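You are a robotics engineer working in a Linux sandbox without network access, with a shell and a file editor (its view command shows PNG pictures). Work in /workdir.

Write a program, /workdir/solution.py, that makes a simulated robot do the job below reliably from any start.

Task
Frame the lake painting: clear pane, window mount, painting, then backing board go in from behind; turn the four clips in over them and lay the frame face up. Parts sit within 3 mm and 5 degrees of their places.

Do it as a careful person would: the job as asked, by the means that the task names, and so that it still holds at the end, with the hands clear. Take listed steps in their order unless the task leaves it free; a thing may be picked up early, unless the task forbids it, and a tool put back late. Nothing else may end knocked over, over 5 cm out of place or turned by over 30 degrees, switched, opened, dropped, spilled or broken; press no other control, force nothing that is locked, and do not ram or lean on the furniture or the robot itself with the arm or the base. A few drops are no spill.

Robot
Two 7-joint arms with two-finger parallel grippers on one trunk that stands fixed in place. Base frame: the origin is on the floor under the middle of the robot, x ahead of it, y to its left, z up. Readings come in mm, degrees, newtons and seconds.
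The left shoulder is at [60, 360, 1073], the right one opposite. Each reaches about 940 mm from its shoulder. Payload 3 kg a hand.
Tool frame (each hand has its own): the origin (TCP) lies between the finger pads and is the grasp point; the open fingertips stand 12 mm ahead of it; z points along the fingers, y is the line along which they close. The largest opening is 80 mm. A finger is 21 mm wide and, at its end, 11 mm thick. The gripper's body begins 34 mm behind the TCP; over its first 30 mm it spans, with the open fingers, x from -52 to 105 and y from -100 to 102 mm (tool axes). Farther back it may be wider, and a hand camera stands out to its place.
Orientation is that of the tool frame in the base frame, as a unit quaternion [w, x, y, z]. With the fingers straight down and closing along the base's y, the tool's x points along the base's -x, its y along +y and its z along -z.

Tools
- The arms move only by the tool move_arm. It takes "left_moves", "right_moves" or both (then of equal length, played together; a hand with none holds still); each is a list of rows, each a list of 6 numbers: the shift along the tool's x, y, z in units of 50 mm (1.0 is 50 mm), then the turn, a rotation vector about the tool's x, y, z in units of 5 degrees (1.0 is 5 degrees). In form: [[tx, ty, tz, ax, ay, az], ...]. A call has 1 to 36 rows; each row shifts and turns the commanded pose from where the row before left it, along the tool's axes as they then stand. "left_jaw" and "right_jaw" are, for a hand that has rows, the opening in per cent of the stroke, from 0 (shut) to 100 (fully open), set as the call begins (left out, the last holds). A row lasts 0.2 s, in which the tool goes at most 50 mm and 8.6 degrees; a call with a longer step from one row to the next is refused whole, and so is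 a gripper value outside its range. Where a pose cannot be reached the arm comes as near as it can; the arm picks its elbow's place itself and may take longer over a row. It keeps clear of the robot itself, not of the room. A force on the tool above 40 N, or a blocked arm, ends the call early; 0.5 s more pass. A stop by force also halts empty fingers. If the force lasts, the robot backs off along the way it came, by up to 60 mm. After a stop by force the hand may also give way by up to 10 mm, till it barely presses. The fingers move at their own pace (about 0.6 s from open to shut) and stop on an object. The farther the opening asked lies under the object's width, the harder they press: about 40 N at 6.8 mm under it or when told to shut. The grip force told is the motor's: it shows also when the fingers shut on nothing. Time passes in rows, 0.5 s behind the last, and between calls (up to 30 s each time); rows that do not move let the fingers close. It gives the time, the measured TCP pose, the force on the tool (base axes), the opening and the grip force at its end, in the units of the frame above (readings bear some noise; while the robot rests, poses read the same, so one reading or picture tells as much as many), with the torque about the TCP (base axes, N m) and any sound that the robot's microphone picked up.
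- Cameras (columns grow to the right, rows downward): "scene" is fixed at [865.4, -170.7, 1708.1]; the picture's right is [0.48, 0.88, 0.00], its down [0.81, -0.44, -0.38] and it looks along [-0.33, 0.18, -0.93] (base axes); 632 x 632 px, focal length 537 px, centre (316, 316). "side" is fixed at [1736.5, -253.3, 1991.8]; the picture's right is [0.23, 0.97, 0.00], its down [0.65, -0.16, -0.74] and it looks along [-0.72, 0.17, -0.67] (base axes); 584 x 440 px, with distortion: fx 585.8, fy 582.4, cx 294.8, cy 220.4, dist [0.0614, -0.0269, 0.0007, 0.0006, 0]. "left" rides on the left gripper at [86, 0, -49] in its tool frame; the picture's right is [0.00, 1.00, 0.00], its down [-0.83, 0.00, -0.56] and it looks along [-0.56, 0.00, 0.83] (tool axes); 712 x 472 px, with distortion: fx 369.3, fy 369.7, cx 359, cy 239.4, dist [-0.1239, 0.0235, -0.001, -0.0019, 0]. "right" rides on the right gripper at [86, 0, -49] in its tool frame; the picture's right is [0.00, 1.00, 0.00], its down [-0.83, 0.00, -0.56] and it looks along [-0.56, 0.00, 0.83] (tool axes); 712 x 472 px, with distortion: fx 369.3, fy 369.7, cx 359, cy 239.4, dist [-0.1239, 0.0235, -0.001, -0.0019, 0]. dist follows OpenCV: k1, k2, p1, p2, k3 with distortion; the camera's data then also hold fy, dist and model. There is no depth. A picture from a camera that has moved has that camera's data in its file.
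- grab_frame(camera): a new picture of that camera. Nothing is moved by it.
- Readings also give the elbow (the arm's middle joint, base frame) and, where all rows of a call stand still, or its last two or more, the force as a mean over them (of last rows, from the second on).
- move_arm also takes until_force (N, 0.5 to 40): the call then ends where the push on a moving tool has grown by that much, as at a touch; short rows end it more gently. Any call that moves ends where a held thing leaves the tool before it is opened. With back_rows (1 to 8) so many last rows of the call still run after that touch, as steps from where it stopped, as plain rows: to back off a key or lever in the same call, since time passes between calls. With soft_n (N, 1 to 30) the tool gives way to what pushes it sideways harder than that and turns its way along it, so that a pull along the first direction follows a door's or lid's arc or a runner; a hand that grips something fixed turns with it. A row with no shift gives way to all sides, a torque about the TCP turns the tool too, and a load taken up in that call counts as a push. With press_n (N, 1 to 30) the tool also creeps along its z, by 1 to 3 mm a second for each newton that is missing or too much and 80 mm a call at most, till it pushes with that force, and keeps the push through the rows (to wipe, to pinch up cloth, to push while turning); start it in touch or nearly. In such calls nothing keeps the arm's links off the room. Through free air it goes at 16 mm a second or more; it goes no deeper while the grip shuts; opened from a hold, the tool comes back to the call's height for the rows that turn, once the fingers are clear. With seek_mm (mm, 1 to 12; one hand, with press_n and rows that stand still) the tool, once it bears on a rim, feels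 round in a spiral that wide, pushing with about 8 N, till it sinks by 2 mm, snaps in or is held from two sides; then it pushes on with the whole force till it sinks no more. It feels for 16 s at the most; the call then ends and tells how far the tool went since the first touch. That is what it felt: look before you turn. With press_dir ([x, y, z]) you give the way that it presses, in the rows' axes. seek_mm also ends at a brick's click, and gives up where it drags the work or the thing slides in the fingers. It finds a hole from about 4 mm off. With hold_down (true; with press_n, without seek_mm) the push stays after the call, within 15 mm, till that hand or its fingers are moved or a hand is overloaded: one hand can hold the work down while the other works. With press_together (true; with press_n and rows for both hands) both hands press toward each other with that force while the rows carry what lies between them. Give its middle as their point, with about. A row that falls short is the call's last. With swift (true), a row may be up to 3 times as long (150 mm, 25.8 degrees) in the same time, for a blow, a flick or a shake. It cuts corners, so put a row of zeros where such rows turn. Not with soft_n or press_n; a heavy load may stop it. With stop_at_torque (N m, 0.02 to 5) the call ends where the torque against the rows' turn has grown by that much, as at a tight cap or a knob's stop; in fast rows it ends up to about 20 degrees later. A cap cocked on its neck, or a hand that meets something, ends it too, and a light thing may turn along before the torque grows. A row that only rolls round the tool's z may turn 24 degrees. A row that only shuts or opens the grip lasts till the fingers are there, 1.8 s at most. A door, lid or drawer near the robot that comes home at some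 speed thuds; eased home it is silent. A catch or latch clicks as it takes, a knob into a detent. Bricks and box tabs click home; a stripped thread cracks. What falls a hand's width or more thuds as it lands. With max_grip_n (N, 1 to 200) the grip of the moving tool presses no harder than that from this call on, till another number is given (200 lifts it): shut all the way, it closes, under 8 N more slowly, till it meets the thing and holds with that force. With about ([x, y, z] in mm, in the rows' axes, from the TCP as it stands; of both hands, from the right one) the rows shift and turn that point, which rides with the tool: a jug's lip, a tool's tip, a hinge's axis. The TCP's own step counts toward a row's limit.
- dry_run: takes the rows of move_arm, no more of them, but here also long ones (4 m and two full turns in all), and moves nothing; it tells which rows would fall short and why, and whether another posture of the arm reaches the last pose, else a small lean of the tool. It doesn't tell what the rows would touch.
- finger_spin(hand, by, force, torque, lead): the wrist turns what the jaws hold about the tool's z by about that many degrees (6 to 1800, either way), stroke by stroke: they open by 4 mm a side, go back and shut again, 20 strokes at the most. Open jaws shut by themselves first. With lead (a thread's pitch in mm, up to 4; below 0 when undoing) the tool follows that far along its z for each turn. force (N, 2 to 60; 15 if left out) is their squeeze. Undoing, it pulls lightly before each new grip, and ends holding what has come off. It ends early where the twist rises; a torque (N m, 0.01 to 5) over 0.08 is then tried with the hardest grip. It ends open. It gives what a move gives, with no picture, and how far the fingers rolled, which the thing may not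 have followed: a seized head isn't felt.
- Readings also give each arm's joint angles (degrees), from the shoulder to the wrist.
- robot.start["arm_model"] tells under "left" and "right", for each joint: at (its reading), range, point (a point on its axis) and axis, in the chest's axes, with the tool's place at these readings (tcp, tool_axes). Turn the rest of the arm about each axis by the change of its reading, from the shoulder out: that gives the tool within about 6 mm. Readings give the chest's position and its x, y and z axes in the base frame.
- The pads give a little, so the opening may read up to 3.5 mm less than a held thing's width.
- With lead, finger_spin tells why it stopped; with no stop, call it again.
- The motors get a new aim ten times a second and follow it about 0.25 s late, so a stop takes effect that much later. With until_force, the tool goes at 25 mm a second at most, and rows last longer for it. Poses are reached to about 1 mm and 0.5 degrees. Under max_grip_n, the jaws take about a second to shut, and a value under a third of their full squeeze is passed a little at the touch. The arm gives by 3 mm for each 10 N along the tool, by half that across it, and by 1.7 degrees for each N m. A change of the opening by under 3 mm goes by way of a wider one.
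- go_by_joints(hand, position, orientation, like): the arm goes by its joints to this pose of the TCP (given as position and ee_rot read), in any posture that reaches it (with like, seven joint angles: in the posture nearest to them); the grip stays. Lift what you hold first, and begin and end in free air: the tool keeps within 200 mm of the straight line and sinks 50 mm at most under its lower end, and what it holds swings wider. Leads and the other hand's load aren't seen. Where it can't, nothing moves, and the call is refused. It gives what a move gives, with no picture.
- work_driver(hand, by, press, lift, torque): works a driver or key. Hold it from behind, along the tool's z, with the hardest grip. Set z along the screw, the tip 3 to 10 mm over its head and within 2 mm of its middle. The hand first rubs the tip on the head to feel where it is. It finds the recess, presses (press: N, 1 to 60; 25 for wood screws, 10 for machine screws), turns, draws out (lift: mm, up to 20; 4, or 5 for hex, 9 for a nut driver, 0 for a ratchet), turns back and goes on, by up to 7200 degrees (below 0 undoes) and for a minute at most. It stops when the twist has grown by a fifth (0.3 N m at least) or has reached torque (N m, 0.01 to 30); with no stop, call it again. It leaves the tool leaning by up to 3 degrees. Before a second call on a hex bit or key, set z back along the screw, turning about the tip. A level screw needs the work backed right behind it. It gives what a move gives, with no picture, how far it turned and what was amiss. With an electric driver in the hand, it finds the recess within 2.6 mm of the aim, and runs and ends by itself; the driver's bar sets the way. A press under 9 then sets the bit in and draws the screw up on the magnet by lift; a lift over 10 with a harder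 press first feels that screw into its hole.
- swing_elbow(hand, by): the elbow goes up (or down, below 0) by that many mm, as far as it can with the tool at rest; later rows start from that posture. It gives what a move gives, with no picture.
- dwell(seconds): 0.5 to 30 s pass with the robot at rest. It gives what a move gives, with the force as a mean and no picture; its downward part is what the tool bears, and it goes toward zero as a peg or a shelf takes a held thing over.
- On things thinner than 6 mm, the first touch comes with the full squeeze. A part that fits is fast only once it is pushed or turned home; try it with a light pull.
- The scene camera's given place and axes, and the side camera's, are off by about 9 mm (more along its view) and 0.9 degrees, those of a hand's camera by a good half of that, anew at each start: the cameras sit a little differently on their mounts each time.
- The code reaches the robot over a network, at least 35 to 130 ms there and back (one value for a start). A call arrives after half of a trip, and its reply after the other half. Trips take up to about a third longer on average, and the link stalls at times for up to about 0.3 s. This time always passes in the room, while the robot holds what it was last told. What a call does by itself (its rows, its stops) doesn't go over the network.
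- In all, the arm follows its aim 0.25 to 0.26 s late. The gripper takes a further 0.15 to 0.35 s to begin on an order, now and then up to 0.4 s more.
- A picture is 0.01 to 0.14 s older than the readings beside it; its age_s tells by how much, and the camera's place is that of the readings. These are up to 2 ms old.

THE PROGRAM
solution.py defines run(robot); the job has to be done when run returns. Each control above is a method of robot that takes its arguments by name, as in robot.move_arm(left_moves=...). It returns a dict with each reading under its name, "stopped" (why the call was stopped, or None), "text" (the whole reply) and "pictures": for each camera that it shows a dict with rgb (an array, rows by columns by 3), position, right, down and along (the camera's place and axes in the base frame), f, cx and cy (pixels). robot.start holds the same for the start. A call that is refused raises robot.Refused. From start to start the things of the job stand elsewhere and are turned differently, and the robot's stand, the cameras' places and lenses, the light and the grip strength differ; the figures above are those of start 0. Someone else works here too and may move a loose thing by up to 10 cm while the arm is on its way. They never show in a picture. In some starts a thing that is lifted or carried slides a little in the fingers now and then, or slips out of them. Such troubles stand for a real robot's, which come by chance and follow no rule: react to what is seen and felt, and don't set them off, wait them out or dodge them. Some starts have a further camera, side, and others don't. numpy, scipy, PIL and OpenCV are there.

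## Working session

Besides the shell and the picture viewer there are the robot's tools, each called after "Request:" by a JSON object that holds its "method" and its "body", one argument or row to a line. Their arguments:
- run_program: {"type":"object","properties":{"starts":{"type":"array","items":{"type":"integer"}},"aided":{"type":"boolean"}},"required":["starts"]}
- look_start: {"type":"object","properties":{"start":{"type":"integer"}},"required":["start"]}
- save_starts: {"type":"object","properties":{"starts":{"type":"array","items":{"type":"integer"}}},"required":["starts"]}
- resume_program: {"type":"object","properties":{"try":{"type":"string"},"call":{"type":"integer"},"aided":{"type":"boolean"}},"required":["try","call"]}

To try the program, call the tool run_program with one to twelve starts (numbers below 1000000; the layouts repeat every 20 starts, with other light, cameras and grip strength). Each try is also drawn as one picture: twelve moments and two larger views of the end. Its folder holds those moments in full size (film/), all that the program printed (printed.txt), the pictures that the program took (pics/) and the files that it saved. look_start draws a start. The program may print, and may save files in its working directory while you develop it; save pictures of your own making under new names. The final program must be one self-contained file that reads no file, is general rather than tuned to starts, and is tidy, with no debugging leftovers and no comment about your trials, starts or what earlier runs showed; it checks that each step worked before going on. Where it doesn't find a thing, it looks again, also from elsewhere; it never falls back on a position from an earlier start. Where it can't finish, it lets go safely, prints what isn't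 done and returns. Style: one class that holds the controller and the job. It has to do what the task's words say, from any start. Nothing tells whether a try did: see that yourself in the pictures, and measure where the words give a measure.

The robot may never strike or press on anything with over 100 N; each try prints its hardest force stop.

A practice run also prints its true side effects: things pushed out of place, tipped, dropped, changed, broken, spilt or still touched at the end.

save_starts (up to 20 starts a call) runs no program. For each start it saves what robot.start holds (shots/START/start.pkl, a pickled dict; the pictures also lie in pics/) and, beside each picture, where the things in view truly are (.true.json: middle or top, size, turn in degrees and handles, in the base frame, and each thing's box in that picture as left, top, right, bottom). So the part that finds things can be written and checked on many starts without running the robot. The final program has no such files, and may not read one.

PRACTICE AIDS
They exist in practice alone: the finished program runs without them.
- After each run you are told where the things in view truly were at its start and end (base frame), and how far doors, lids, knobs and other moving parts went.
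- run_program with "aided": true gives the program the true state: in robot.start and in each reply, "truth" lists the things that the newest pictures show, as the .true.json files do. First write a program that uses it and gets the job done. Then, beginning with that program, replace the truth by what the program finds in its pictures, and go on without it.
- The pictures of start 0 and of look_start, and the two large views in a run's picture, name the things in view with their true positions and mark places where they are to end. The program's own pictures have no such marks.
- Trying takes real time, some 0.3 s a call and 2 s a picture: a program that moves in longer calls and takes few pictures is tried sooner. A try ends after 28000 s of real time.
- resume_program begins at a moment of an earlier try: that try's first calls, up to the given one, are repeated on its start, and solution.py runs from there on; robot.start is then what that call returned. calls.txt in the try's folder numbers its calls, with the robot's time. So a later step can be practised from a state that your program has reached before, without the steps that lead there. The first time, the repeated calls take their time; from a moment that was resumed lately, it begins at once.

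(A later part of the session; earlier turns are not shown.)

```bash
cd /workdir && cat src/c_see.py src/d_find.py
```

```text
    # ---- Pictures ----

    def snap(self, camera):
        """A picture, with its camera's pose and a mask of what the robot itself does not hide."""
        self.call("dwell", seconds=0.5)
        return self.view(camera, self.robot.grab_frame(camera=camera)["pictures"][camera])

    def view(self, camera, picture):
        pose = shift(*picture["position"])
        pose[:3, :3] = Rotation.from_matrix(np.transpose([picture[k] for k in ("right", "down", "along")])).as_matrix()
        view = dict(picture, camera=camera, told=pose, rgb=np.asarray(picture["rgb"], np.float32))
        view["free"] = free = np.zeros(view["rgb"].shape[:2], np.uint8)
        free[3:-3, 3:-3] = 1
        for hand in HANDS:
            if hand == camera:
                for side in (-1, 1):
                    for corners in ([(x, y, z) for x in (-13, 13) for y in (-4, 15) for z in (-10, 14)],
                                    [(x, y, z) for x in (-13, 13) for y, z in ((2, -36), (32, -36), (17, 2), (2, 2))]):
                        corners = np.array(corners) * [1, side, 1] + [0, side * self.gap(hand) / 2, 0]
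                        pixels, _ = self.project(view, place(self.tool(hand), corners))
                        cv2.fillConvexPoly(free, cv2.convexHull(pixels.astype(np.int32)), 0)
                continue
            middles, radii = self.balls(hand, self.joints(hand)[None])
            pixels, seen = self.project(view, middles[0])
            sizes = view["f"] * radii / np.linalg.norm(middles[0] - pose[:3, 3], axis=1)
            for pixel, size in zip(pixels[seen], sizes[seen]):
                cv2.circle(free, (int(pixel[0]), int(pixel[1])), int(size) + 3, 0, -1)
        return view

    def camera(self, view):
        return view["told"] @ self.mounts.get(view["camera"], np.eye(4))

    def project(self, view, points):
        local = place(inverse(self.camera(view)), points)
        depth = np.maximum(local[..., 2], 1)
        x, y = np.clip(local[..., 0] / depth, -3, 3), np.clip(local[..., 1] / depth, -3, 3)
        k1, k2, p1, p2, k3 = view.get("dist", np.zeros(5))
        r2 = x * x + y * y
        radial = 1 + r2 * (k1 + r2 * (k2 + r2 * k3))
        column = view["f"] * (x * radial + 2 * p1 * x * y + p2 * (r2 + 2 * x * x)) + view["cx"]
        row = view.get("fy", view["f"]) * (y * radial + p1 * (r2 + 2 * y * y) + 2 * p2 * x * y) + view["cy"]
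        return np.stack([column, row], -1), (local[..., 2] > 1) & (r2 < 3)

    def sample(self, view, points):
        """Colours at a two-dimensional array of points, and which of them are in sight."""
        pixels, seen = self.project(view, points)
        pixels = pixels.astype(np.float32)
        colours = cv2.remap(view["rgb"], pixels, None, cv2.INTER_LINEAR)
        return colours, seen & (cv2.remap(view["free"], pixels, None, cv2.INTER_NEAREST) > 0)

    def flatten(self, view, pose, half, pitch):
        """The picture as it lies on a pose's x-y plane; columns follow x and rows follow y."""
        x, y = np.meshgrid(*(np.arange(-int(h / pitch), int(h / pitch) + 1) * pitch for h in half))
        return self.sample(view, place(pose, np.dstack([x, y, np.zeros_like(x)])))

    def grey(self, colours):
        """The table's colour, taken from the less red ones of some colours."""
        ratio = (colours[:, 0] + 2) / (colours[:, 2] + 2)
        return np.median(colours[ratio <= np.percentile(ratio, 45)], 0) + 2

    def woodiness(self, colours, seen):
        """How much redder than the table's grey each colour is, in units of the table's brightness."""
        grey = self.grey(colours[seen])
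        return (colours[..., 0] - grey[0] / grey[2] * colours[..., 2]) / (grey[1] + 3)

    def search(self, view, pose, half, reach, angles, pitch, wood=None):
        """The pose, in the given one's plane, of the rectangle that shows best, and its score from 0 to 1.

        With wood (low, high) its inside has to be woodier than its outside; without, any kind of edge counts.
        """
        span = np.hypot(*half) + reach + 6 * pitch
        colours, seen = self.flatten(view, pose, (span, span), pitch)
        if seen.mean() < 0.05:
            return pose, 0.0
        if wood:
            image = np.clip((self.woodiness(colours, seen) - wood[0]) / (wood[1] - wood[0]), 0, 1).astype(np.float32)
        else:
            image = np.log(colours + 15)
        centre, steps, width = len(seen) // 2, int(reach / pitch), 2 if wood else 1
        seen = cv2.erode(seen.astype(np.uint8), np.ones((2 * width + 1,) * 2))
        window = np.arange(-steps, steps + 1) + centre
        outside = np.hypot(*np.meshgrid(window - centre, window - centre)) > steps
        best = (0.0, pose)
        for angle in angles:
            warp = cv2.getRotationMatrix2D((centre, centre), float(angle), 1)
            turned = cv2.warpAffine(image, warp, seen.shape)
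            visible = cv2.warpAffine(seen, warp, seen.shape, flags=cv2.INTER_NEAREST)
            score = np.zeros(outside.shape)
            for axis in (0, 1):
                across, mask = (turned, visible) if axis else (turned.swapaxes(0, 1), visible.T)
                slope = np.roll(across, -width, 0) - np.roll(across, width, 0)
                slope = cv2.blur(slope * (mask if wood else mask[..., None]), (int(16 / pitch) | 1, 2 * width - 1))
                if not wood:
                    slope = cv2.blur(np.sqrt(cv2.transform(slope * slope, np.ones((1, 3)))), (1, 3))
                    slope = slope / (slope + 0.12)
                for side in (-1, 1):
                    proof = np.clip(-side * slope, 0, 0.7) / 0.7 if wood else slope
                    proof = cv2.blur(proof[window + side * round(half[axis] / pitch)], (int(2 * half[1 - axis] / pitch) | 1, 1))
                    proof = np.sqrt(np.maximum(proof[:, window], 0))
                    score += (proof if axis else proof.T) / 4
            score[outside] = 0
            row, column = np.unravel_index(score.argmax(), score.shape)
            if score[row, column] > best[0]:
                best = (score[row, column], pose @ turn("z", angle) @ shift((column - steps) * pitch, (row - steps) * pitch))
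        return best[1], best[0]

    def trace(self, view, pose, half, span, depth=None, glass=False):
        """Points on a rectangle's edges in its own plane: rows of axis, side, place along, offset outwards, weight.

        With a depth it is the top of a wooden thing that high, whose flanks may show. Else it is a sheet, whose
        edges show as steps in colour or, if it is glass, as bright lines.
        """
        eye = place(inverse(pose), self.camera(view)[:3, 3])
        offsets = np.arange(-span - 4, span + 4.1, 0.2)
        sides = []
        for axis, side in itertools.product((0, 1), (-1, 1)):
            flank = depth * max(0, side * eye[axis] - half[axis]) / (eye[2] + depth) if depth else 0
            pieces = int(half[1 - axis] / 7)
            along = np.linspace(3 - half[1 - axis], half[1 - axis] - 3, pieces * 10)
            points = np.zeros((len(along), len(offsets), 3))
            points[..., axis] = side * (half[axis] + flank + offsets)
            points[..., 1 - axis] = along[:, None]
            colours, seen = self.sample(view, place(pose, points))
            sides += [(axis, side, along[k:k + 10].mean(), flank, colours[k:k + 10].mean(0))
                      for k in range(0, len(along), 10) if seen[k:k + 10].all()]
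        if len(sides) < 6:
            return np.zeros((0, 5))
        axis, side, along, flank, profiles = map(np.array, zip(*sides))
        pixel = np.linalg.norm(eye) / view["f"] / 0.2
        if depth:
            wood = self.woodiness(profiles, np.ones(profiles.shape[:2], bool))
            wood[flank > 2] *= (np.median(profiles[..., 0]) + 10) / (profiles[flank > 2][..., 0] + 10)
            strength = -gaussian_filter1d(wood, 0.9 * pixel, axis=1, order=1) * pixel / 0.022
        elif glass:
            width = 0.8 * pixel + 2
            strength = -gaussian_filter1d(np.log(profiles[..., 1] + 15), width, axis=1, order=2) * width ** 2 / 0.012
        else:
            slope = gaussian_filter1d(np.log(profiles + 15), 0.5 * pixel, axis=1, order=1) * pixel
            strength = gaussian_filter1d(np.linalg.norm(slope, axis=2), 1.2 * pixel, axis=1) / 0.02
        peaks = np.where(abs(offsets) <= span, strength, 0).argmax(1)
        height = strength[np.arange(len(peaks)), peaks]
        clear = (height > 1) & (abs(offsets[peaks]) < span - 0.3)
        return np.column_stack([axis, side, along, offsets[peaks], np.where(flank > 0.7, 0.4, 1) * clear])

    def fit(self, view, pose, half, spans, depth=None, glass=False):
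        """Refines a rectangle's pose. Gives the pose, the edge points that agree with it, and their share.

        A held sheet may sag a little. The height is in doubt to a camera that is not calibrated, and once the
        frame may lie on its clips.
        """
        sure = view["camera"] in self.mounts and not self.clips_turned
        firmness = np.array([0.01, 0.01, 0.01, 1.0 if sure else 0.003, 1e9 if depth else 0.4])
        total = np.zeros(5)
        for span in spans:
            measured, eye = pose, place(inverse(pose), self.camera(view)[:3, 3])
            axis, side, along, offset, weight = self.trace(view, pose, half, span, depth, glass).T
            if weight.sum() < 5:
                return pose, np.zeros((0, 6)), 0.0
            across = side * (np.where(axis, half[1], half[0]) + offset)
            x, y = np.where(axis, along, across), np.where(axis, across, along)
            parallax = (across - np.where(axis, eye[1], eye[0])) / eye[2]
            terms = side[:, None] * np.column_stack(
                [1 - axis, axis, np.where(axis, x, -y) / 100, parallax, parallax * (y - half[1]) / 100])
            rest, scale = offset, 1.5 * span
            for _ in range(14):
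                trust = weight / (1 + (rest / scale) ** 2) ** 2
                normal = terms.T @ (terms * trust[:, None]) + np.diag(firmness)
                change = np.linalg.solve(normal, terms.T @ (offset * trust) - firmness * total)
                rest, scale = offset - terms @ change, max(0.8, 0.75 * scale)
            total += change
            twist, sag = np.degrees(change[[2, 4]] / 100)
            pose = pose @ shift(*change[[0, 1, 3]]) @ turn("z", twist) @ shift(y=half[1]) @ turn("x", sag) @ shift(y=-half[1])
        agree = (weight > 0) & (abs(rest) < 1.2)
        found = np.column_stack([place(measured, np.column_stack([x, y, 0 * x])), axis, side, weight])[agree]
        both_ways = min(np.count_nonzero(found[:, 3] == k) for k in (0, 1)) >= 2
        return pose, found, agree.mean() * both_ways

    # ---- Finding the things ----

    def viewpoints(self, spot, eyes, pan=0):
        """Tool poses, and their costs, that show a spot from places in its axes; the first place is preferred."""
        ways, costs = [], []
        for (rank, eye), roll in itertools.product(enumerate(eyes), ROLLS):
            camera = shift(*eye)
            camera[:3, :3] = Rotation.align_vectors([eye], [UP])[0].as_matrix()
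            ways.append([spot @ camera @ turn("z", roll) @ turn("x", 176) @ turn("y", pan) @ inverse(CAMERA)])
            costs.append(8.0 * rank)
        return ways, np.array(costs)

    def aim(self, hand, spot, eyes, shunned=(), pan=0):
        """A picture of a spot, with the camera rolled otherwise than in the shunned ways if that can be."""
        self.retire(OTHER[hand])
        ways, costs = self.viewpoints(spot, eyes, pan)
        rolls = np.resize(ROLLS, len(ways))
        costs += sum(60 * np.maximum(0, np.cos(np.radians(rolls - roll))) ** 2 for roll in shunned)
        index = self.reach(ways, costs, [hand])[1]
        self.open(hand)
        return dict(self.snap(hand), roll=rolls[index])

    def overhead(self, hand, spot, height):
        """Places above a spot, and from there on more and more towards the hand's shoulder."""
        towards = place(inverse(spot), self.arms[hand]["points"][0]) * [1, 1, 0]
        towards /= np.linalg.norm(towards)
        return [towards * distance + UP * height for distance in (0, 50, 110, 190)]

    def hide(self, view, corners):
        pixels, _ = self.project(view, corners)
        cv2.fillConvexPoly(view["free"], cv2.convexHull(pixels.astype(np.int32)), 0)

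    def grounded(self, pose):
        return shift(*pose[:2, 3], self.table) @ turn("z", yaw(pose))

    def sight_frame(self, view, guess, reach=130):
        """The frame's pose near a guess and points on its edges, or None."""
        top, _ = self.search(view, guess @ shift(z=FRAME_HEIGHT), FRAME, reach, range(-90, 90, 3), 3, (0.1, 0.4))
        aside = place(inverse(top), self.camera(view)[:3, 3])
        starts = top, top @ shift(*-aside[:2] / aside[2] * FRAME_HEIGHT / 2), guess @ shift(z=FRAME_HEIGHT)
        top, edges, share = max((self.fit(view, start, FRAME, (7, 4, 2.5), FRAME_HEIGHT) for start in starts),
                                key=lambda fit: fit[2] * len(fit[1]))
        self.note("frame", view["camera"], top[:3, 3], round(yaw(top), 2), len(edges), round(share, 2), show=(view, top, FRAME, edges))  # DEV
        return (self.grounded(top), edges) if share > 0.6 else None

    def sight_block(self, view, guess, reach=130):
        """A block's pose near a guess, and whether its edges bear that out; None if nothing like it shows."""
        view = dict(view, free=view["free"].copy())
        self.hide(view, place(self.frame, box(*(FRAME + 4), FRAME_HEIGHT)))
        roughs = [self.search(view, guess @ shift(z=BLOCK_HEIGHT), BLOCK, reach, range(-90, 90, 3), 3, (low, low + 0.4))
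                  for low in (0.55, 0.3, 0.1)]
        fits = [self.fit(view, top @ shift(y=y), BLOCK, (7, 4, 2.5), BLOCK_HEIGHT)
                for top, _ in roughs for y in (0, -SLOT, SLOT)]
        fitted, edges, share = max(fits, key=lambda fit: fit[2] * len(fit[1]))
        top, score = roughs[0]
        self.note("block", view["camera"], fitted[:3, 3], round(yaw(fitted), 2), round(score, 2), len(edges), round(share, 2), show=(view, fitted, BLOCK, edges))  # DEV
        if share < 0.6 and score < 0.2:
            return None
        block = self.grounded(top if share < 0.6 else fitted)
        return block @ turn("z", 180 * (block[:3, 1] @ self.frame[:3, 1] < 0)), share > 0.78

    def survey(self):
        """Finds the frame roughly: through the fixed camera, or else from high up through the hands'."""
        ahead = shift(600, 0, self.table) @ turn("z", -90)
        for hand in ("scene", *HANDS):
            for idle in HANDS:
                self.retire(idle)
            view = self.snap(hand) if hand == "scene" else self.aim(hand, ahead, self.overhead(hand, ahead, 560))
            found = self.sight_frame(view, ahead, 450)
            if found:
                self.frame = found[0]
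                return
        raise RuntimeError("the frame is nowhere to be seen")

    def find_frame(self, hand, eyes=None, shunned=(), pan=0):
        """Measures the frame's pose from close by. Gives the picture, with the points on the frame's edges."""
        for attempt in range(4):
            spot = self.frame @ shift(z=FRAME_HEIGHT)
            view = self.aim(hand, spot, eyes or self.overhead(hand, spot, 250 + 40 * attempt), shunned, pan)
            found = self.sight_frame(view, self.frame)
            if found:
                moved = apart(found[0], self.frame)[0]
                self.frame, view["edges"] = found
                if moved < 45:
                    return view
            else:
                self.survey()
        raise RuntimeError("the frame cannot be made out from close by")

    def adjust(self, hand, views, height_known):
        """Fits the camera's mount and the frame's pose to several pictures. Tells how well they agree, in mm."""
        edges = np.vstack([view["edges"] for view in views])
        axis, side, weight = edges[:, 3].astype(int), edges[:, 4], edges[:, 5]
        told = np.concatenate([[view["told"]] * len(view["edges"]) for view in views])
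        rays = np.vstack([place(inverse(self.camera(view)), view["edges"][:, :3]) for view in views])

        def unpack(values):
            return shift(*values[:3]) @ turn("xyz", values[3:6]), self.frame @ shift(*values[6:9]) @ turn("z", values[9])

        def misses(values):
            mount, frame = unpack(values)
            cameras = inverse(frame) @ told @ mount
            eyes, ways = cameras[:, :3, 3], (cameras[:, :3, :3] @ rays[..., None])[..., 0]
            points = eyes + ways * ((FRAME_HEIGHT - eyes[:, 2]) / ways[:, 2])[:, None]
            outwards = side * points[np.arange(len(points)), axis] - FRAME[axis] - values[10]
            beliefs = np.r_[values[:3] / 20, values[3:6] / 2, values[8] * (20 if height_known else 0.01), values[10] * 3]
            return np.r_[outwards * weight, beliefs]

        result = least_squares(misses, np.zeros(11), loss="soft_l1", f_scale=0.4)
        self.mounts[hand], self.frame = unpack(result.x)
        self.table = self.frame[2, 3]
        self.note("adjust", hand, result.x, self.frame[:3, 3], yaw(self.frame), np.percentile(abs(result.fun[:len(edges)]), [50, 85]))  # DEV
        return np.percentile(abs(result.fun[:len(edges)]), 85)

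    def calibrate(self, hand):
        """Learns how the hand's camera really sits, from pictures of the frame taken all round."""
        stations = (((0, 0, 400), 0), ((-110, 0, 290), 24), ((110, 0, 290), -24), ((0, -90, 300), 26), ((0, 0, 280), -24))
        for _ in range(3):
            views = []
            for eye, pan in stations:
                eyes = [np.add(eye, offset) for offset in self.overhead(hand, self.frame, 0)]
                views.append(self.find_frame(hand, eyes, [view["roll"] for view in views], pan))
            if self.adjust(hand, views, False) < 1.5 and self.refit(hand, views, False) < 0.7:
                return views, self.frame
            del self.mounts[hand]
        raise RuntimeError(f"the {hand} camera's pictures do not agree")

    def refit(self, hand, views, height_known):
        for view in views:
            view["edges"] = self.fit(view, self.frame @ shift(z=FRAME_HEIGHT), FRAME, (2.5,), FRAME_HEIGHT)[1]
        return self.adjust(hand, views, height_known)

    def find_block(self, hand):
        """Measures the pose of the block on the hand's side of the frame."""
        beside = self.frame @ shift(-250 if hand == "left" else 250)
        guess, height = self.blocks.get(hand, beside), 340 if hand in self.blocks else 460
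        for attempt in range(6):
            spot = guess @ shift(0, 15, BLOCK_HEIGHT)
            found = self.sight_block(self.aim(hand, spot, self.overhead(hand, spot, height)), guess, height / 2.5)
            if found is None:
                guess, height = beside @ shift(*self.random.uniform(-100, 100, 2)), 520
            elif found[1] and height < 400 and apart(found[0], guess)[0] < 40:
                self.blocks[hand] = found[0]
                return
            else:
                guess, height = found[0] @ shift(y=self.random.uniform(-6, 6) * attempt), 340
        raise RuntimeError(f"no block is to be seen to the {hand} of the frame")

    def likeness(self, view, hand, side):
        """How much the top of what stands in a slot looks like each of the sheets. The pane shows as nothing."""
        block = self.blocks[hand]
        around, seen = self.flatten(view, block @ shift(y=-30), (130, 60), 3)
        grey = self.grey(around[seen])
        top = block @ shift(0, side * SLOT, SLOT_FLOOR) @ turn("x", 90 - SLOT_LEAN) @ shift(y=2 * SHEET[1])
        rim, field = (colours[seen] / grey for colours, seen in
                      (self.flatten(view, top @ shift(y=-depth), (60, half), 2) for depth, half in ((10, 4), (24, 8))))
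        if min(len(rim), len(field)) < 50:
            return np.zeros(4)
        sky = np.mean(field[:, 2] > 1.15 * field[:, 0])
        red, green, blue = np.median(rim, 0)
        plain = np.mean(abs(np.log(rim / (red, green, blue) + 1e-3)).max(1) < 0.15)
        brown, card = plain * (red > 1.8 * blue), plain * (1.05 < red / blue < 1.8) * min(1, green / 1.3)
        self.note("likeness", hand, side, np.median(rim, 0), np.median(field, 0), card, sky, brown)  # DEV
        return np.array([0.3, card * (1 - sky), min(1, 2 * sky), brown]) * (1.1 if side > 0 else 1)

    def find_sheets(self):
        """Finds the two blocks, and which sheet stands in which slot."""
        slots = list(itertools.product(HANDS[::-1], (-1, 1)))
        eyes = [(0, -190, 210), (-90, -170, 220), (90, -170, 220), (0, -130, 260)]
        for attempt in range(3):
            scores = []
            for hand in HANDS[::-1]:
                self.find_block(hand)
                view = self.aim(hand, self.blocks[hand] @ shift(z=90), eyes[attempt:])
                self.note("front", hand, show=(view, self.blocks[hand] @ shift(z=22), BLOCK, np.zeros((0, 3))))  # DEV
                scores += [self.likeness(view, hand, side) for side in (-1, 1)]
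            scores = np.array(scores)
            order = max(itertools.permutations(range(4)), key=lambda order: scores[order, range(4)].sum())
            if scores[order, range(4)].min() > 0.25:
                self.slots = {name: slots[index] for name, index in zip(SHEETS, order)}
                self.beyond = self.frame @ shift(y=STRIP)
                self.note("slots", self.slots)  # DEV
                return
        raise RuntimeError("the four sheets cannot be told apart")

    def fingertips(self, spots, hand):
        """Brings shut fingers over the first of some spots of the frame. Gives the hand, and its poses at the spots."""
        leans = [(0, 0), (-20, 0), (20, 0), (0, 15), (0, -15), (-32, 0)]
        stances = [fingers_down(spin) @ turn("yx", lean) for spin in range(0, 360, 30) for lean in leans]
        costs = [350 * (1 - stance[2, 2] ** 2) for stance in stances]
        ways = []
        for stance in stances:
            tip = place(stance, box(10.5, TIP_THICKNESS, TIP))[:, 2].min()
            way = [shift(*spot - UP * tip) @ stance for spot in place(self.frame, spots)]
            ways.append([shift(z=60) @ way[0], *way, shift(z=60) @ way[-1]])
        hand, index = self.try_reach(ways, costs, [hand]) or self.reach(ways, costs)
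        self.go(hand, shift(z=22) @ ways[index][1], jaw=0)
        return hand, ways[index][1:-1]

    def probe(self, spot, hand):
        """Feels how far the surface lies above a spot of the frame."""
        hand, (touching,) = self.fingertips([spot], hand)
        felt = self.feel(hand, shift(z=-5) @ touching, 3.5, 2.5)
        height = self.tool(hand)[2, 3] - touching[2, 3] if felt else -np.inf
        self.note("probe", hand, height, self.readings[hand + "_contact_force"])  # DEV
        self.go(hand, shift(z=60) @ touching)
        return height

    def take_bearings(self):
        """Finds the frame, the sheets, the table's height and how the cameras sit."""
        self.survey()
        calibrations = {hand: self.calibrate(hand) for hand in HANDS}
        self.find_sheets()
        for _ in range(3):
            rise = self.probe((-35, -PIVOTS[1], FRAME_HEIGHT), "left")
            if abs(rise) < 3:
                break
            self.find_frame("left")
        else:
            raise RuntimeError("the frame is not felt where it is seen")
        table, latest = self.table + rise, self.frame
        for hand, (views, frame) in calibrations.items():
            self.frame = shift(z=table - frame[2, 3]) @ frame
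            self.refit(hand, views, True)
        self.table, self.frame = table, shift(z=table - latest[2, 3]) @ latest
        self.blocks = {hand: shift(z=table - block[2, 3]) @ block for hand, block in self.blocks.items()}
```

```bash
cd /workdir && cat src/e_sheets.py src/f_clips.py
```

```text
    # ---- Laying the sheets in ----

    def floor(self):
        """The height above the table on which the next sheet comes to lie."""
        return REBATE_FLOOR + sum(SHEETS[name] for name in self.seated)

    def leaning(self, y, z, slope=SLOPE):
        """The pose of a sheet that leans towards the robot, face down, with its foot at a place over the frame."""
        return self.frame @ shift(0, y, z) @ turn("x", 180 - slope) @ shift(y=SHEET[1])

    def pinch(self, offset, tilt, flip, inset=0.0, aside=0.0):
        """The tool's pose from the middle of an edge that it grips; y points out of the thing and z across it."""
        return shift(offset, -inset, -aside) @ turn("z", tilt) @ turn("x", 90) @ turn("z", flip)

    def cradle(self, hinge, length, angle, pitch, pinch):
        """The tool's pose at the near edge of a thing that stands at an angle on its far edge."""
        return hinge @ turn("x", -angle) @ shift(y=-length) @ turn("x", 180 + angle - pitch) @ pinch

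    def ramp(self, offset, tilt, flip):
        """The way on which the lower finger lets a leaning sheet down, and then slips out from under it."""
        hinge = self.frame @ shift(0, REBATE[1], self.floor())
        last = np.degrees(np.arcsin((FRAME_HEIGHT + 12.5 - self.floor()) / (2 * SHEET[1])))
        way = [self.cradle(hinge, 2 * SHEET[1], SLOPE - 2 + k * (last + 2 - SLOPE), SLOPE,
                           self.pinch(offset, tilt * (1 - k), flip, 4 - 12 * k, 12)) for k in np.linspace(0, 1, 7)]
        return way + [shift(*self.frame[:3, :3] @ step) @ way[-1] for step in ((0, -9, 2), (0, -20, 60))]

    def slalom(self, name):
        """Poses on a short way that takes an upright sheet round the others to the frame, or None."""
        start = inverse(self.frame) @ self.standing(name, 0)
        others = [(inverse(self.frame) @ self.standing(other, 0), (SHEET[0] + 6, SHEET[1], 12))
                  for other in self.slots if other != name]
        best = np.linspace((*start[:2, 3], yaw(start)), (0, HOVER[0], 0), 4)
        for spread in (70, 70, 40, 20, 10):
            ways = np.tile(best, (400, 1, 1))
            ways[1:, 1:3] += self.random.normal(0, spread, (399, 2, 3)) * (1, 1, 0.35)
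            x, y, angle = np.linspace(ways[:, :-1], ways[:, 1:], 14, axis=2).reshape(400, -1, 3, 1).transpose(2, 0, 1, 3)
            along = np.linspace(-SHEET[0], SHEET[0], 13)
            feet = np.stack(np.broadcast_arrays(
                x + along * np.cos(np.radians(angle)), y + along * np.sin(np.radians(angle)), HOVER[1]), -1)
            lengths = np.linalg.norm(np.diff(feet, axis=1), axis=-1).sum(1).mean(1)
            intrusions = np.maximum(0, 10 - self.room(feet, 0, others)).sum(1) if others else 0 * lengths
            index = np.argmin(lengths + 300 * (intrusions > 0) + 5 * intrusions)
            best = ways[index]
        if intrusions[index] > 0:
            return None
        return [self.frame @ shift(x, y, HOVER[1] + SHEET[1]) @ turn("xz", (90, angle)) for x, y, angle in best]

    def carries(self, name):
        """Ways for a sheet from its slot to above the frame: low ones round the others, and last one over them."""
        ends = shift(z=HOVER[1] - SLOT_FLOOR) @ self.standing(name, 0), self.leaning(*HOVER, 90)
        lean = [self.leaning(*HOVER, (90 + SLOPE) / 2), self.leaning(*HOVER)]
        for _ in range(4):
            way = self.slalom(name)
            if way:
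                yield way + lean
        yield [ends[0], *(shift(z=2 * SHEET[1] - 15) @ pose for pose in ends), ends[1], *lean]

    def approach(self, name):
        """Brings a hand over a standing sheet, turned so that it can do all the rest. Gives hand, grip and carry."""
        upright = self.standing(name, 0)
        bites = [bite for bite in BITES if name != "window mount" or bite <= BORDER_BITE]
        grips = [grip for grip in itertools.product((-34, 34), (0, -13, 13, -26, 26), (0, 180), bites)
                 if self.room(place(shift(y=SHEET[1]) @ self.pinch(*grip), HAND_BALLS[:, :3]), HAND_BALLS[:, 3],
                              [(np.eye(4), (*SHEET, 2))]) > 2.5]
        costs = [abs(tilt) + 12 * (offset * (90 - flip) > 0) - 3 * bite for offset, tilt, flip, bite in grips]
        for carry in self.carries(name):
            ways = []
            for grip in grips:
                hold = shift(y=SHEET[1]) @ self.pinch(*grip)
                sheets = [shift(z=60 + grip[3]) @ upright, upright, *carry, self.leaning(REBATE[1], self.floor())]
                ways.append([sheet @ hold for sheet in sheets] + self.ramp(*grip[:3])[3::3])
            choice = self.try_reach(ways, costs, but=name)
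            if choice:
                return choice[0], grips[choice[1]], carry
        raise RuntimeError(f"no hand can take the {name} to the frame")

    def still_stands(self, view, side):
        """Whether a block's edges show where they are expected."""
        for name in self.slots:
            if name != "clear pane":
                self.hide(view, place(self.standing(name) @ shift(z=-2), box(*SHEET + 2, 4)))
        top = self.blocks[side] @ shift(z=BLOCK_HEIGHT)
        axis, _, _, _, weight = self.trace(view, top, BLOCK, 3.5, BLOCK_HEIGHT).T
        self.note("stands", axis, weight, show=(view, top, BLOCK, np.zeros((0, 3))))  # DEV
        return len(axis) > 0 and all(np.mean(weight[axis == k] > 0) >= 0.5 for k in set(axis))

    def pick(self, name):
        """Grips a standing sheet by its top edge, once its block is seen to stand where it stood."""
        side = self.slots[name][0]
        for _ in range(5):
            hand, grip, carry = self.approach(name)
            self.open(hand, 50)
            if not self.still_stands(self.snap(hand), side):
                self.lift(hand, 60)
                self.find_block(side)
                continue
            gripping = self.standing(name, 0) @ shift(y=SHEET[1]) @ self.pinch(*grip)
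            self.go(hand, shift(z=25 + grip[3]) @ gripping, jaw=32)
            if not self.feel(hand, gripping, 4, 5):
                self.home_in(hand, gripping, within=(0.8, 0.8, 0.8))
                self.grip(hand, 0)
                self.note("picked", name, hand, grip, self.gap(hand), self.readings[hand + "_grasp_force"])  # DEV
                if self.holds(hand, most=4.5):
                    return hand, grip, carry, inverse(self.standing(name, 0)) @ gripping
                self.grip(hand, 32)
            self.lift(hand, 100)
            self.find_block(side)
        raise RuntimeError(f"the {name} cannot be gripped")

    def watch(self, hand, hold, name):
        """Measures the frame and the held sheet in one picture of the other hand. Gives the true hold, or None."""
        view = self.snap(OTHER[hand])
        sheet = self.tool(hand) @ inverse(hold)
        roughs = [self.search(view, sheet, SHEET, reach, np.arange(-angle, angle + 1), 1)[0]
                  for reach, angle in ((3, 2), (8, 6), (16, 12), (32, 20), (55, 32))]
        glass = name == "clear pane"
        outline = SHEET - 0.9 if glass else SHEET + 0.6
        fits = [self.fit(view, rough, outline, (4, 2.5, 2), glass=glass) for rough in [sheet, *roughs]]
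        scores = [share - min(0.2, apart(fitted, sheet)[0] / 100) for fitted, _, share in fits]
        seen = fits[np.argmax(scores)][0]
        _, shown, share = fits[np.argmax(scores)]; self.note("sheet", (inverse(sheet) @ seen)[:2, 3], yaw(inverse(sheet) @ seen), max(scores), len(shown), share, show=(view, seen, SHEET, shown))  # DEV
        self.hide(view, place(seen, box(*SHEET + 6, 0)))
        found = self.sight_frame(view, self.frame)
        if found:
            self.frame = found[0]
        return inverse(seen) @ self.tool(hand) if found and max(scores) > 0.3 else None

    def observe(self, hand, hold, tried):
        """Brings the other hand's camera to a new place that shows the frame and most of the held sheet over it."""
        side = 1 if hand == "left" else -1
        eyes = np.array([(x * side, y, z) for x in (0, 60, 130, 200)
                         for y, z in ((80, 270), (130, 255), (180, 230), (60, 340), (130, 330), (20, 380))])
        spot, sheet = self.frame @ shift(0, 15, 40), self.leaning(REBATE[1] - 11, FRAME_HEIGHT + 7)
        rim = place(sheet, SHEET_POINTS[(abs(SHEET_POINTS[:, :2]) == SHEET).any(1)])
        sights = np.linspace(rim, place(spot, eyes)[:, None], 16)[..., None, :]
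        distances = np.linalg.norm(sights - place(sheet @ hold, HAND_BALLS[:, :3]), axis=-1)
        hidden = (distances < HAND_BALLS[:, 3]).any((0, 3)).mean(1)
        costs = 150 * hidden + np.linalg.norm(eyes - (0, 100, 260), axis=1) / 8
        costs += sum(np.maximum(0, 90 - np.linalg.norm(eyes - eye, axis=1)) for eye in tried)
        index = self.reach(self.viewpoints(spot, eyes)[0], np.repeat(costs, len(ROLLS)), [OTHER[hand]])[1]
        self.note("observe", eyes[index // 12], hidden[index // 12], hidden.min())  # DEV
        self.open(OTHER[hand])
        return eyes[index // len(ROLLS)]

    def convey(self, hand, way):
        """Carries a sheet low over the table; where its foot catches, it goes on higher. Tells whether it is still held."""
        poses = filled([way], 20, 5)[0]
        for _ in range(3):
            if self.move(hand, *poses, step=5, angle=3, until_force=1.2) or not self.holds(hand):
                break
            reached = np.argmin([sum(apart(self.tool(hand), pose)) for pose in poses])
            self.note("caught", reached, len(poses), self.gap(hand))  # DEV
            poses = shift(z=HOVER[1]) @ poses[reached:]
            if not self.carry(hand, shift(z=HOVER[1]) @ self.tool(hand), step=10):
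                return False
        return self.holds(hand)

    def lower_in(self, hand, hold, name):
        """Stands the held sheet's foot in the rebate, against the far wall. Tells whether that went smoothly."""
        slope, half = np.radians(SLOPE), SHEETS[name] / 2
        y, z = REBATE[1] - half * np.sin(slope), self.floor() + half * np.cos(slope)
        foot = place(inverse(hold), (0, -SHEET[1], 0))
        above, down = (self.leaning(y - 10, height) @ hold for height in (FRAME_HEIGHT + 4, z))
        self.home_in(hand, above, foot, (0.4, 1.5, 1.0))
        felt = self.feel(hand, shift(z=-5) @ down, 2, 1.5)
        early = place(self.tool(hand), foot)[2] - place(down, foot)[2]
        self.note("floor", felt, early, self.readings[hand + "_contact_force"])  # DEV
        if not felt or early > 3.2:
            return False
        free, home = (self.leaning(y + onward, z + early + 1.3) @ hold for onward in (-10, 1.2))
        self.move(hand, free, home, step=3)
        self.home_in(hand, home, foot, (1.0, 0.6, 1.0))
        self.note("wall", place(inverse(self.frame) @ self.tool(hand), foot) - (0, y, z + early), np.array(self.readings[hand + "_contact_force"]) @ self.frame[:3, :3])  # DEV
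        return self.holds(hand)

    def set_foot(self, hand, hold, name):
        """Aims the held sheet by the other hand's pictures and stands it in the rebate. Tells whether it is still held."""
        tried = []
        for _ in range(6):
            tried.append(self.observe(hand, hold, tried[-2:]))
            believed, seen = self.frame, self.watch(hand, hold, name)
            hold = hold if seen is None else seen
            if seen is not None and apart(believed, self.frame)[0] < 30:
                way = [self.leaning(REBATE[1] - 11, height) @ hold for height in (HOVER[1], FRAME_HEIGHT + 7)]
                if not self.carry(hand, *way, step=10):
                    return False
                seen = self.watch(hand, hold, name)
                if seen is not None and self.lower_in(hand, seen, name):
                    return True
                self.lift(hand, 12)
            if not self.carry(hand, self.leaning(*HOVER) @ hold, step=10):
                return False
        raise RuntimeError(f"the {name} does not go into the rebate")

    def let_down(self, hand, grip):
        ramp = self.ramp(*grip[:3])
        self.grip(hand, 8)
        self.move(hand, ramp[0], jaw=24)
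        self.move(hand, *ramp[1:-2], step=6)
        self.move(hand, ramp[-2], step=1.5)
        self.move(hand, ramp[-1])

    def nudge(self, hand, x, y, top):
        """Draws the top sheet along by the fingertips."""
        hand, (start, end) = self.fingertips([(0, -50, top), (x, y - 50, top)], hand)
        self.feel(hand, start, 3.5, 2.5)
        touching = self.tool(hand)
        self.move(hand, end @ inverse(start) @ touching, step=1.5, press_n=4, press_dir=(-touching[2, :3]).tolist())
        self.lift(hand, 60)

    def seat(self, hand, name):
        """Feels whether a sheet lies flat in the rebate, and draws it off the rim if it does not."""
        top, depth = self.floor() + SHEETS[name], FRAME_HEIGHT - self.floor()
        self.retire(OTHER[hand])
        for attempt in range(8):
            left, right = (self.probe((x, -42, top), hand) for x in (-68, 68))
            if max(abs(left), abs(right)) < 1.2:
                return True
            believed = self.frame
            self.find_frame(hand)
            if attempt and max(left, right) < 1.2:
                break
            if apart(believed, self.frame)[0] < 6 and max(left, right) >= 1.2:
                sideways = 6 * np.sign(left - right) * (abs(left - right) > 0.3 * depth)
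                onwards = 8 if min(left, right) > 0.45 * depth else 0 if sideways else -5
                self.note("nudge", sideways, onwards)  # DEV
                self.nudge(hand, sideways, onwards, top)
                self.find_frame(hand)
        return False

    def insert(self, name):
        """Takes a sheet from its slot and lays it into the frame. One that drops back into the slot is taken anew."""
        for _ in range(4):
            hand, grip, carry, hold = self.pick(name)
            if self.carry(hand, carry[0] @ hold, step=12):
                self.note("lifted", self.gap(hand))  # DEV
                break
            self.open(hand, 50)
            self.note("slipped", show=(self.snap(hand), self.standing(name), SHEET, np.zeros((0, 3))))  # DEV
            self.find_block(self.slots[name][0])
        else:
            raise RuntimeError(f"the {name} keeps slipping out of the fingers")
        if self.convey(hand, [sheet @ hold for sheet in carry]) and self.set_foot(hand, hold, name):
            self.let_down(hand, grip)
        else:
            self.note("slipped late"); self.snap(hand); self.snap(OTHER[hand])  # DEV
            self.open(hand, 24)
            self.lift(hand, 60)
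        del self.slots[name]
        if not self.seat(hand, name):
            raise RuntimeError(f"the {name} does not lie in the rebate")
        self.seated.append(name)
    # ---- The clips ----

    def clip(self, name, angle=0.0):
        """A clip's pose on its pivot, x along its tongue, when that is an angle short of pointing inwards."""
        x, y = CLIPS[name]
        return self.frame @ shift(*PIVOTS * (x, y), FRAME_HEIGHT) @ turn("z", np.degrees(np.arctan2(-y, -x)) - angle)

    def clip_angle(self, view, name):
        """How far a clip still has to turn, by where its brass tongue shows; None if it does not show."""
        angles = np.arange(-180, 180, 1.0)
        spots = [(x, y, 1) for y in (-2.5, -1, 1, 2.5, -7, -5.5, 5.5, 7) for x in np.arange(10, 15.1)]
        colours, seen = self.sample(view, np.array([place(self.clip(name, angle), spots) for angle in angles]))
        brass = (colours @ (-1, 2, -1)) / (colours.sum(-1) + 20) + (colours[..., 1] + 5) / (colours[..., 0] + 5)
        contrast = gaussian_filter1d(brass[:, :24].mean(1) - brass[:, 24:].mean(1), 4, mode="wrap") * seen.all(1)
        self.note("clip", name, angles[contrast.argmax()], float(contrast.max()), seen.mean())  # DEV
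        return angles[contrast.argmax()] if contrast.max() > 0.06 and seen.mean() > 0.95 else None

    def read_clips(self, hand):
        """Measures the frame's pose and the angles of its clips."""
        angles, rolls = {}, []
        for _ in range(4):
            view = self.find_frame(hand, shunned=rolls)
            rolls.append(view["roll"])
            for name in CLIPS:
                if angles.get(name) is None:
                    angles[name] = self.clip_angle(view, name)
            if None not in angles.values():
                return angles
        raise RuntimeError("not all the clips can be seen")

    def lead_clip(self, poses):
        """Grips a clip by its fin and leads it through some poses. Gives the hand, or None if none can."""
        grips = list(itertools.product((0, 180), (0, -12, 12, -24, 24), (0, -5, 5)))
        ways = []
        for flip, tilt, lean in grips:
            stance = fingers_down(flip) @ turn("yx", (tilt, lean))
            tip = place(stance, box(10.5, TIP_THICKNESS + 8, TIP))[:, 2].min()
            way = [pose @ shift(z=3.2 - tip) @ stance for pose in poses]
            ways.append([shift(z=45) @ way[0], *way, shift(z=45) @ way[-1]])
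        choice = self.try_reach(ways, [1.5 * abs(tilt) + 5 * abs(lean) for _, tilt, lean in grips])
        if choice is None:
            return None
        hand, way = choice[0], ways[choice[1]]
        self.go(hand, shift(z=12) @ way[1], jaw=17)
        if not self.feel(hand, way[1], 4, 3):
            self.home_in(hand, way[1], within=(0.5, 0.5, 0.6))
            self.grip(hand, 0, max_grip_n=14)
            self.note("fin", hand, grips[choice[1]], self.gap(hand))  # DEV
            if self.holds(hand, 1.5, 6):
                self.move(hand, *way[2:-1], step=10, angle=6)
            self.grip(hand, 13, max_grip_n=200)
        self.lift(hand, 45)
        return hand

    def turn_clips(self):
        """Turns the clips in one by one, until all four are seen to point inwards."""
        hand = "left"
        for _ in range(10):
            angles = {name: angle for name, angle in self.read_clips(hand).items() if abs(angle) > 7}
            if not angles:
                self.clips_turned = True
                return
            for name, angle in angles.items():
                used = self.lead_clip([self.clip(name, angle * k) for k in np.linspace(1, 0, 5)])
                if used:
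                    break
            else:
                used = self.pull_to_edge(hand)
            hand = used
        raise RuntimeError("the clips do not all turn in")
```

```bash
cd /workdir && cat src/g_flip.py src/h_run.py; cat dev/rec.py; cat dev/sumry.py
```

```text
    # ---- Turning the frame over ----

    def find_edge(self, hand):
        """Finds the table's near edge as the line where its grey gives way to the wooden floor."""
        rolls = []
        for _ in range(3):
            spot = self.frame @ shift(y=-80)
            view = self.aim(hand, spot, [np.add(eye, (0, 50, 0)) for eye in self.overhead(hand, spot, 380)], rolls)
            rolls.append(view["roll"])
            self.hide(view, place(self.frame, box(*FRAME + 3, FRAME_HEIGHT)))
            for block in self.blocks.values():
                self.hide(view, place(block, box(*BLOCK + 3, BLOCK_HEIGHT)))
            best = (0.0, None)
            for angle in np.arange(-30, 30.1, 0.5):
                area = self.frame @ turn("z", angle) @ shift(y=-150)
                colours, seen = self.flatten(view, area, (180, 150), 1.5)
                wood = cv2.blur(self.woodiness(colours, seen), (5, 1))
                steps = np.clip(wood[:-4] - wood[4:], 0, 0.25) * (seen[:-4] & seen[4:] & (wood[4:] < 0.15))
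                scores = gaussian_filter1d(steps.mean(1), 1.5) / 0.25
                if scores.max() > best[0]:
                    best = (scores.max(), area @ shift(y=1.5 * (scores.argmax() + 2) - 150))
            self.note("edge", best[0], (inverse(self.frame) @ best[1])[1, 3], yaw(best[1]), show=(view, best[1], (180, 0), np.zeros((0, 3))))  # DEV
            if best[0] > 0.2:
                self.edge = best[1]
                return
        raise RuntimeError("the table's edge cannot be seen")

    def find_berth(self):
        """Looks where the empty blocks now stand, and where the table ends."""
        for hand in HANDS[::-1]:
            self.find_block(hand)
        self.find_edge("left")

    def overhang(self):
        """How far the middle of the frame's near side stands out over the table's edge."""
        return -place(inverse(self.edge) @ self.frame, (0, -FRAME[1], 0))[1]

    def off_berth(self):
        """The shift that makes the frame stand out over the table's edge, with room to turn between the blocks."""
        left, right = (place(inverse(self.edge) @ self.blocks[hand], box(*BLOCK, 0))[:, 0] for hand in HANDS)
        along = place(inverse(self.edge), self.frame[:3, 3])[0]
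        aside = np.clip(along, left.max() + FRAME[0] + 18, right.min() - FRAME[0] - 18) - along
        return self.frame[:3, 1] * (self.overhang() - OVERHANG) + self.edge[:3, 0] * aside

    def pull_to_edge(self, hand):
        """Draws the frame by its near clip to where it can be taken up. Gives the hand that did it."""
        fin = self.clip("near", self.read_clips(hand)["near"])
        if abs(yaw(inverse(self.edge) @ self.frame)) > 30:
            raise RuntimeError("the frame lies too askew to be drawn to the table's edge")
        pull = shift(*self.off_berth())
        hand = self.lead_clip([fin, pull @ fin])
        if hand is None:
            raise RuntimeError("no hand can draw the frame to the table's edge")
        self.frame = pull @ self.frame
        return hand

    def flip_way(self, offset, flip, pitch, spin, depth):
        """The legs of the way that scoops the frame up, spins it upright just over the table and lets it down face up.

        Beside them, the frame's pose when it lies again, under its middle.
        """
        length, half = 2 * FRAME[1], FRAME_HEIGHT / 2
        hinge = self.frame @ shift(y=FRAME[1])
        scoop = [self.cradle(hinge, length, 0, pitch, self.pinch(offset, 0, flip, inset, 19)) for inset in (-45, DEEP)]
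        scoop += [self.cradle(hinge, length, pitch * k, pitch, self.pinch(offset, 0, flip, DEEP, 25 + (half - 25) * k))
                  for k in np.linspace(0, 1, 6)]
        grip = self.pinch(offset, 0, flip, DEEP, half)
        rear = [self.cradle(hinge, length, angle, angle, grip) for angle in np.linspace(pitch, 62, 6)]

        pivot = self.frame @ shift(y=self.overhang() - FRAME[1] + depth)
        swing = [self.cradle(pivot @ shift(0, y, SKIM), length, angle, angle, grip)
                 for y, angle in np.linspace((length - self.overhang() - depth, 62), (-half, 90), 4)]
        spin += yaw(inverse(pivot) @ self.edge)
        swing += [pivot @ turn("z", spin * k) @ inverse(pivot) @ swing[-1] for k in np.linspace(0, 1, 13)[1:]]
        lying, toe = pivot @ turn("z", spin + 180) @ shift(y=24 + FRAME[1] - depth), PIVOTS[1] + 8

        def on_toe(y, z, angle, pitch, across):
            foot = lying @ shift(0, y, z) @ turn("x", -angle) @ shift(z=FIN_HEIGHT) @ turn("x", angle)
            return self.cradle(foot, toe + FRAME[1], angle, pitch, self.pinch(-offset, 0, 180 - flip, DEEP, across / 2))

        swing += [on_toe(y, SKIM, angle, angle, FRAME_HEIGHT)
                  for y, angle in np.linspace((depth - 24 - FRAME[1] - half - FIN_HEIGHT, 90), (toe, 58), 4)[1:]]
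        slope = np.radians(pitch)
        lowest = (TIP + DEEP) * np.sin(slope) + TIP_THICKNESS * np.cos(slope) + 2.5 - FIN_HEIGHT
        land = []
        for angle in np.r_[np.linspace(58, pitch, 6), np.linspace(pitch, np.degrees(lowest / length), 7)[1:]]:
            skew = np.radians(max(0, pitch - angle))
            land.append(on_toe(toe, 0, angle, max(angle, pitch), FRAME_HEIGHT / np.cos(skew) + (TIP + DEEP) * np.tan(skew)))
        leave = [shift(*lying[:3, :3] @ step) @ land[-1] for step in ((0, 1, 3), (0, -22, 3), (0, -50, 50))]
        return scoop, rear, swing, land, leave, lying

    def scoop_up(self, hand, scoop):
        """Brings the lower finger under the frame's near side, raises that side and grips it. Tells whether it holds."""
        self.go(hand, scoop[0], step=20, jaw=50)
        self.home_in(hand, scoop[0], within=(1, 1, 1))
        top = self.frame @ shift(z=FRAME_HEIGHT); view = self.snap(hand); f, e, s = self.fit(view, top, FRAME, (4, 2.5), FRAME_HEIGHT); self.note("check", apart(f, top), s, show=(view, f, FRAME, e))  # DEV
        if self.feel(hand, scoop[1], 4, 5):
            self.move(hand, scoop[0])
            return False
        self.home_in(hand, scoop[1], within=(1, 0.8, 1))
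        self.go(hand, *scoop[2:], step=8)
        self.grip(hand, 0)
        self.note("frame gripped", self.gap(hand), self.readings[hand + "_grasp_force"], self.readings[hand + "_contact_force"])  # DEV
        if self.holds(hand, FRAME_HEIGHT - 4, FRAME_HEIGHT + 2):
            return True
        self.open(hand, 50)
        self.move(hand, *scoop[::-1], step=8)
        return False

    def lay_down(self, hand, land, leave):
        """Sets the held frame on its lower edge and lets it down in a light grip. Tells whether it was held till then."""
        self.feel(hand, land[0], 2, 2)
        early = self.tool(hand)[2, 3] - land[0][2, 3]
        self.note("landed", early)  # DEV
        steep = [shift(z=early * (1 - k / 6)) @ pose for k, pose in enumerate(land[:6])]
        if not (self.holds(hand) and self.carry(hand, *steep, step=12, angle=4)):
            return False
        self.move(hand, *land[6:], step=8, max_grip_n=14)
        self.note("low", self.gap(hand), self.readings[hand + "_grasp_force"])  # DEV
        if not self.holds(hand):
            return False
        self.move(hand, leave[0], jaw=self.gap(hand) + 7, max_grip_n=200)
        self.move(hand, leave[1], step=2.5)
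        self.move(hand, leave[2])
        return True

    def flips(self):
        """Plans for turning the frame over, with their outlines and costs. A steep finger lets the frame slide off."""
        options = list(itertools.product((-20, 20), (0, 180), (22, 27, 33), (-180, 180, -169, 169), (140, 90)))
        plans = [self.flip_way(*option) for option in options]
        ways = [[shift(z=70) @ scoop[0], *scoop[:2], scoop[-1], rear[-1], *swing[3:-3:3], land[0], land[5], land[-1], leave[-1]]
                for scoop, rear, swing, land, leave, _ in plans]
        return plans, ways, [(pitch - 22) ** 2 / 2 - abs(spin) - depth / 6 for _, _, pitch, spin, depth in options]

    def flip(self):
        """Turns the frame over once. Gives the hand that did it."""
        plans, ways, costs = self.flips()
        hand, index = self.reach(ways, costs, but="frame")
        options = list(itertools.product((-20, 20), (0, 180), (22, 27, 33), (-180, 180, -169, 169), (140, 90)))  # DEV
        scoop, rear, swing, land, leave, lying = plans[index]
        self.note("flip", hand, options[index], self.overhang())  # DEV
        if not self.scoop_up(hand, scoop):
            return hand
        if (self.carry(hand, *rear, step=12, angle=4) and self.carry(hand, *swing, step=20, angle=6)
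                and self.lay_down(hand, land, leave)):
            self.frame = lying
        else:
            self.note("slipped frame"); self.snap(hand); self.snap("scene")  # DEV
            self.open(hand, 40)
            self.move(hand, self.tool(hand) @ shift(z=-50), step=10)
            self.lift(hand, 60)
        return hand

    def shows_painting(self, view):
        """Whether the painting's blue sky shows in the frame's window."""
        around, seen = self.flatten(view, self.frame, (FRAME[0] + 40, FRAME[1] + 40), 4)
        window, inside = self.flatten(view, self.frame @ shift(z=FRAME_HEIGHT), (60, 38), 2)
        window = window[inside] / self.grey(around[seen])
        self.note("blue", np.mean(window[:, 2] > 1.08 * window[:, 0]), np.mean(window[:, 0] > 1.8 * window[:, 2]))  # DEV
        return np.mean(window[:, 2] > 1.08 * window[:, 0]) > 0.08

    def turn_over(self):
        """Lays the frame face up, and looks whether it does lie so."""
        hand = "left"
        for _ in range(8):
            if self.shows_painting(self.find_frame(hand)):
                self.face_up = True
                return
            hand = self.flip() if np.linalg.norm(self.off_berth()) < 6 else self.pull_to_edge(hand)
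        raise RuntimeError("the frame does not come to lie face up")


    # ---- The job ----

    def left_to_do(self):
        steps = [f"the {name} is not in the frame" for name in SHEETS if name not in self.seated]
        steps += ["the clips are not all turned in"] * (not self.clips_turned)
        return steps + ["the frame does not lie face up"] * (not self.face_up)

    def let_go(self, hand):
        """Sets down whatever the hand holds, opens it and takes it up."""
        if self.gap(hand) < FRAME_HEIGHT + 8 and self.readings[hand + "_grasp_force"] > 5 and self.gap(hand) > 0.35:
            self.feel(hand, shift(z=self.table + 35 - self.tool(hand)[2, 3]) @ self.tool(hand), 3, 5)
            self.grip(hand, self.gap(hand) + 20)
            self.move(hand, self.tool(hand) @ shift(z=-40), step=8)
        self.lift(hand, max(0, self.table + 220 - self.tool(hand)[2, 3]))

    def run(self):
        try:
            self.take_bearings()
            for name in SHEETS:
                self.insert(name)
            self.find_berth()
            self.turn_clips()
            self.turn_over()
            for hand in HANDS:
                self.retire(hand)
        except (RuntimeError, self.robot.Refused) as trouble:
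            print(f"Stopped: {trouble}.")
            self.note(_traceback.format_exc())  # DEV
            for hand in HANDS:
                self.let_go(hand)
        print("Not done: " + "; ".join(self.left_to_do()) + "." if self.left_to_do() else "The painting is framed.")


def run(robot):
    Framer(robot).run()


# ---------------- development recorder (not part of the final program) ----------------
import pickle as _pickle, time as _time, traceback as _traceback
np.set_printoptions(precision=2, suppress=True, linewidth=200)
_LOG, _NOTES, _SHOWS = [], [], []


def _note(self, *a, show=None):
    line = f"[{len(_LOG)} t={self.readings.get('clock', 0):.0f}] " + " ".join(f"{x:.2f}" if isinstance(x, float) else str(x) for x in a)
    if show is not None:
        line += f" #{len(_SHOWS)}"
        view, pose, half, edges = show
        k = 1.5
        im = view['rgb'][..., ::-1] * (0.6 + 0.4 * view['free'][..., None])
        im = cv2.resize(im.astype(np.uint8), None, fx=k, fy=k, interpolation=cv2.INTER_CUBIC)
        c = np.array([(-1, -1), (1, -1), (1, 1), (-1, 1)]) * half
        for P, col, r in ((place(pose, np.c_[c, np.zeros(4)]), (0, 0, 255), 40), (np.asarray(edges)[:, :3], (0, 255, 0), 20)):
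            if len(P):
                px, ok = self.project(view, P)
                for p in px[ok]:
                    cv2.circle(im, tuple(np.round(((p + .5) * k - .5) * 16).astype(int).tolist()), r, col, -1, cv2.LINE_AA, 4)
        cv2.putText(im, f"#{len(_SHOWS)} call {len(_LOG)} {a[0]}", (5, 25), 0, 0.9, (0, 255, 255), 2)
        _SHOWS.append(cv2.imencode('.jpg', im, [1, 90])[1])
    _NOTES.append(line)


Framer.note = _note


class _Rec:
    def __init__(s, robot):
        s.r, s.start, s.Refused = robot, robot.start, robot.Refused

    def __getattr__(s, name):
        f = getattr(s.r, name)

        def g(**kw):
            try:
                o = f(**kw)
            except s.r.Refused as e:
                _LOG.append((name, kw, str(e)))
                _NOTES.append(f"[{len(_LOG)}] REFUSED {name} {str(e)[:200]}")
                raise
            _LOG.append((name, kw, o))
            if o.get('stopped'):
                _NOTES.append(f"[{len(_LOG)}]    stop {name}: {str(o['stopped'])[:110]}")
            return o
        return g


_run = run


def run(robot):
    try:
        _run(_Rec(robot))
    except Exception:
        _NOTES.append(_traceback.format_exc())
        print(_NOTES[-1][-600:])
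    finally:
        _pickle.dump(dict(start=dict(robot.start), log=_LOG), open('rec.pkl', 'wb'))
        _pickle.dump(_SHOWS, open('shows.pkl', 'wb'))
        open('notes.txt', 'w').write("\n".join(_NOTES) + "\n")
import math,sys,glob,re
for d in sorted(glob.glob('runs/%s_*'%sys.argv[1])):
    L=open(d+'/notes.txt').read().splitlines(); out=[]
    for l in L:
        t=l.split('] ',1)[-1].strip()
        if t.startswith('picked'): g=eval(re.search(r'\(.*\)',t)[0]); out.append('|'+t.split('(')[0].split()[-1][0]+('t%d'%g[1] if g[1] else '')+'%d '%g[-1]+t.split()[-2][:3])
        elif t.startswith('sheet'):
            v=[float(x) for x in re.findall(r'-?\d+\.?\d*',t)[:6]]
            if max(map(abs,v[:2]))>2.6 or abs(v[2])>1.2 or v[5]<0.6: a=math.radians(v[2]); px,py=g[0],63.5-g[-1]; out.append('S(%.0f %.0f %.0f° %.2f)'%(v[0]+px*math.cos(a)-py*math.sin(a)-px,v[1]+px*math.sin(a)+py*math.cos(a)-py,v[2],v[5]))
        elif t.startswith('floor'): out.append('f'+('' if 'True' in t else '!')+'%.1f'%float(t.split()[2]))
        elif t.startswith('caught'): out.append('CAUGHT%s/%s'%tuple(t.split()[1:3]))
        elif t.startswith(('nudge','TEST')): out.append(t[:40])
        elif t.startswith('probe'):
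            v=float(t.split()[2])
            if abs(v)>0.7: out.append('P%.1f'%v)
        elif t.startswith(('landed','low ','flip ')): out.append(' '.join(t.split()[:2]) if t[0]=='l' else t[:6]+t[t.index('('):t.index(')')+1].replace(' ',''))
        elif t.startswith(('slipped','RuntimeError','REFUSED','dry')): out.append(t[:60])
    print(d[5:],' '.join(out))
```

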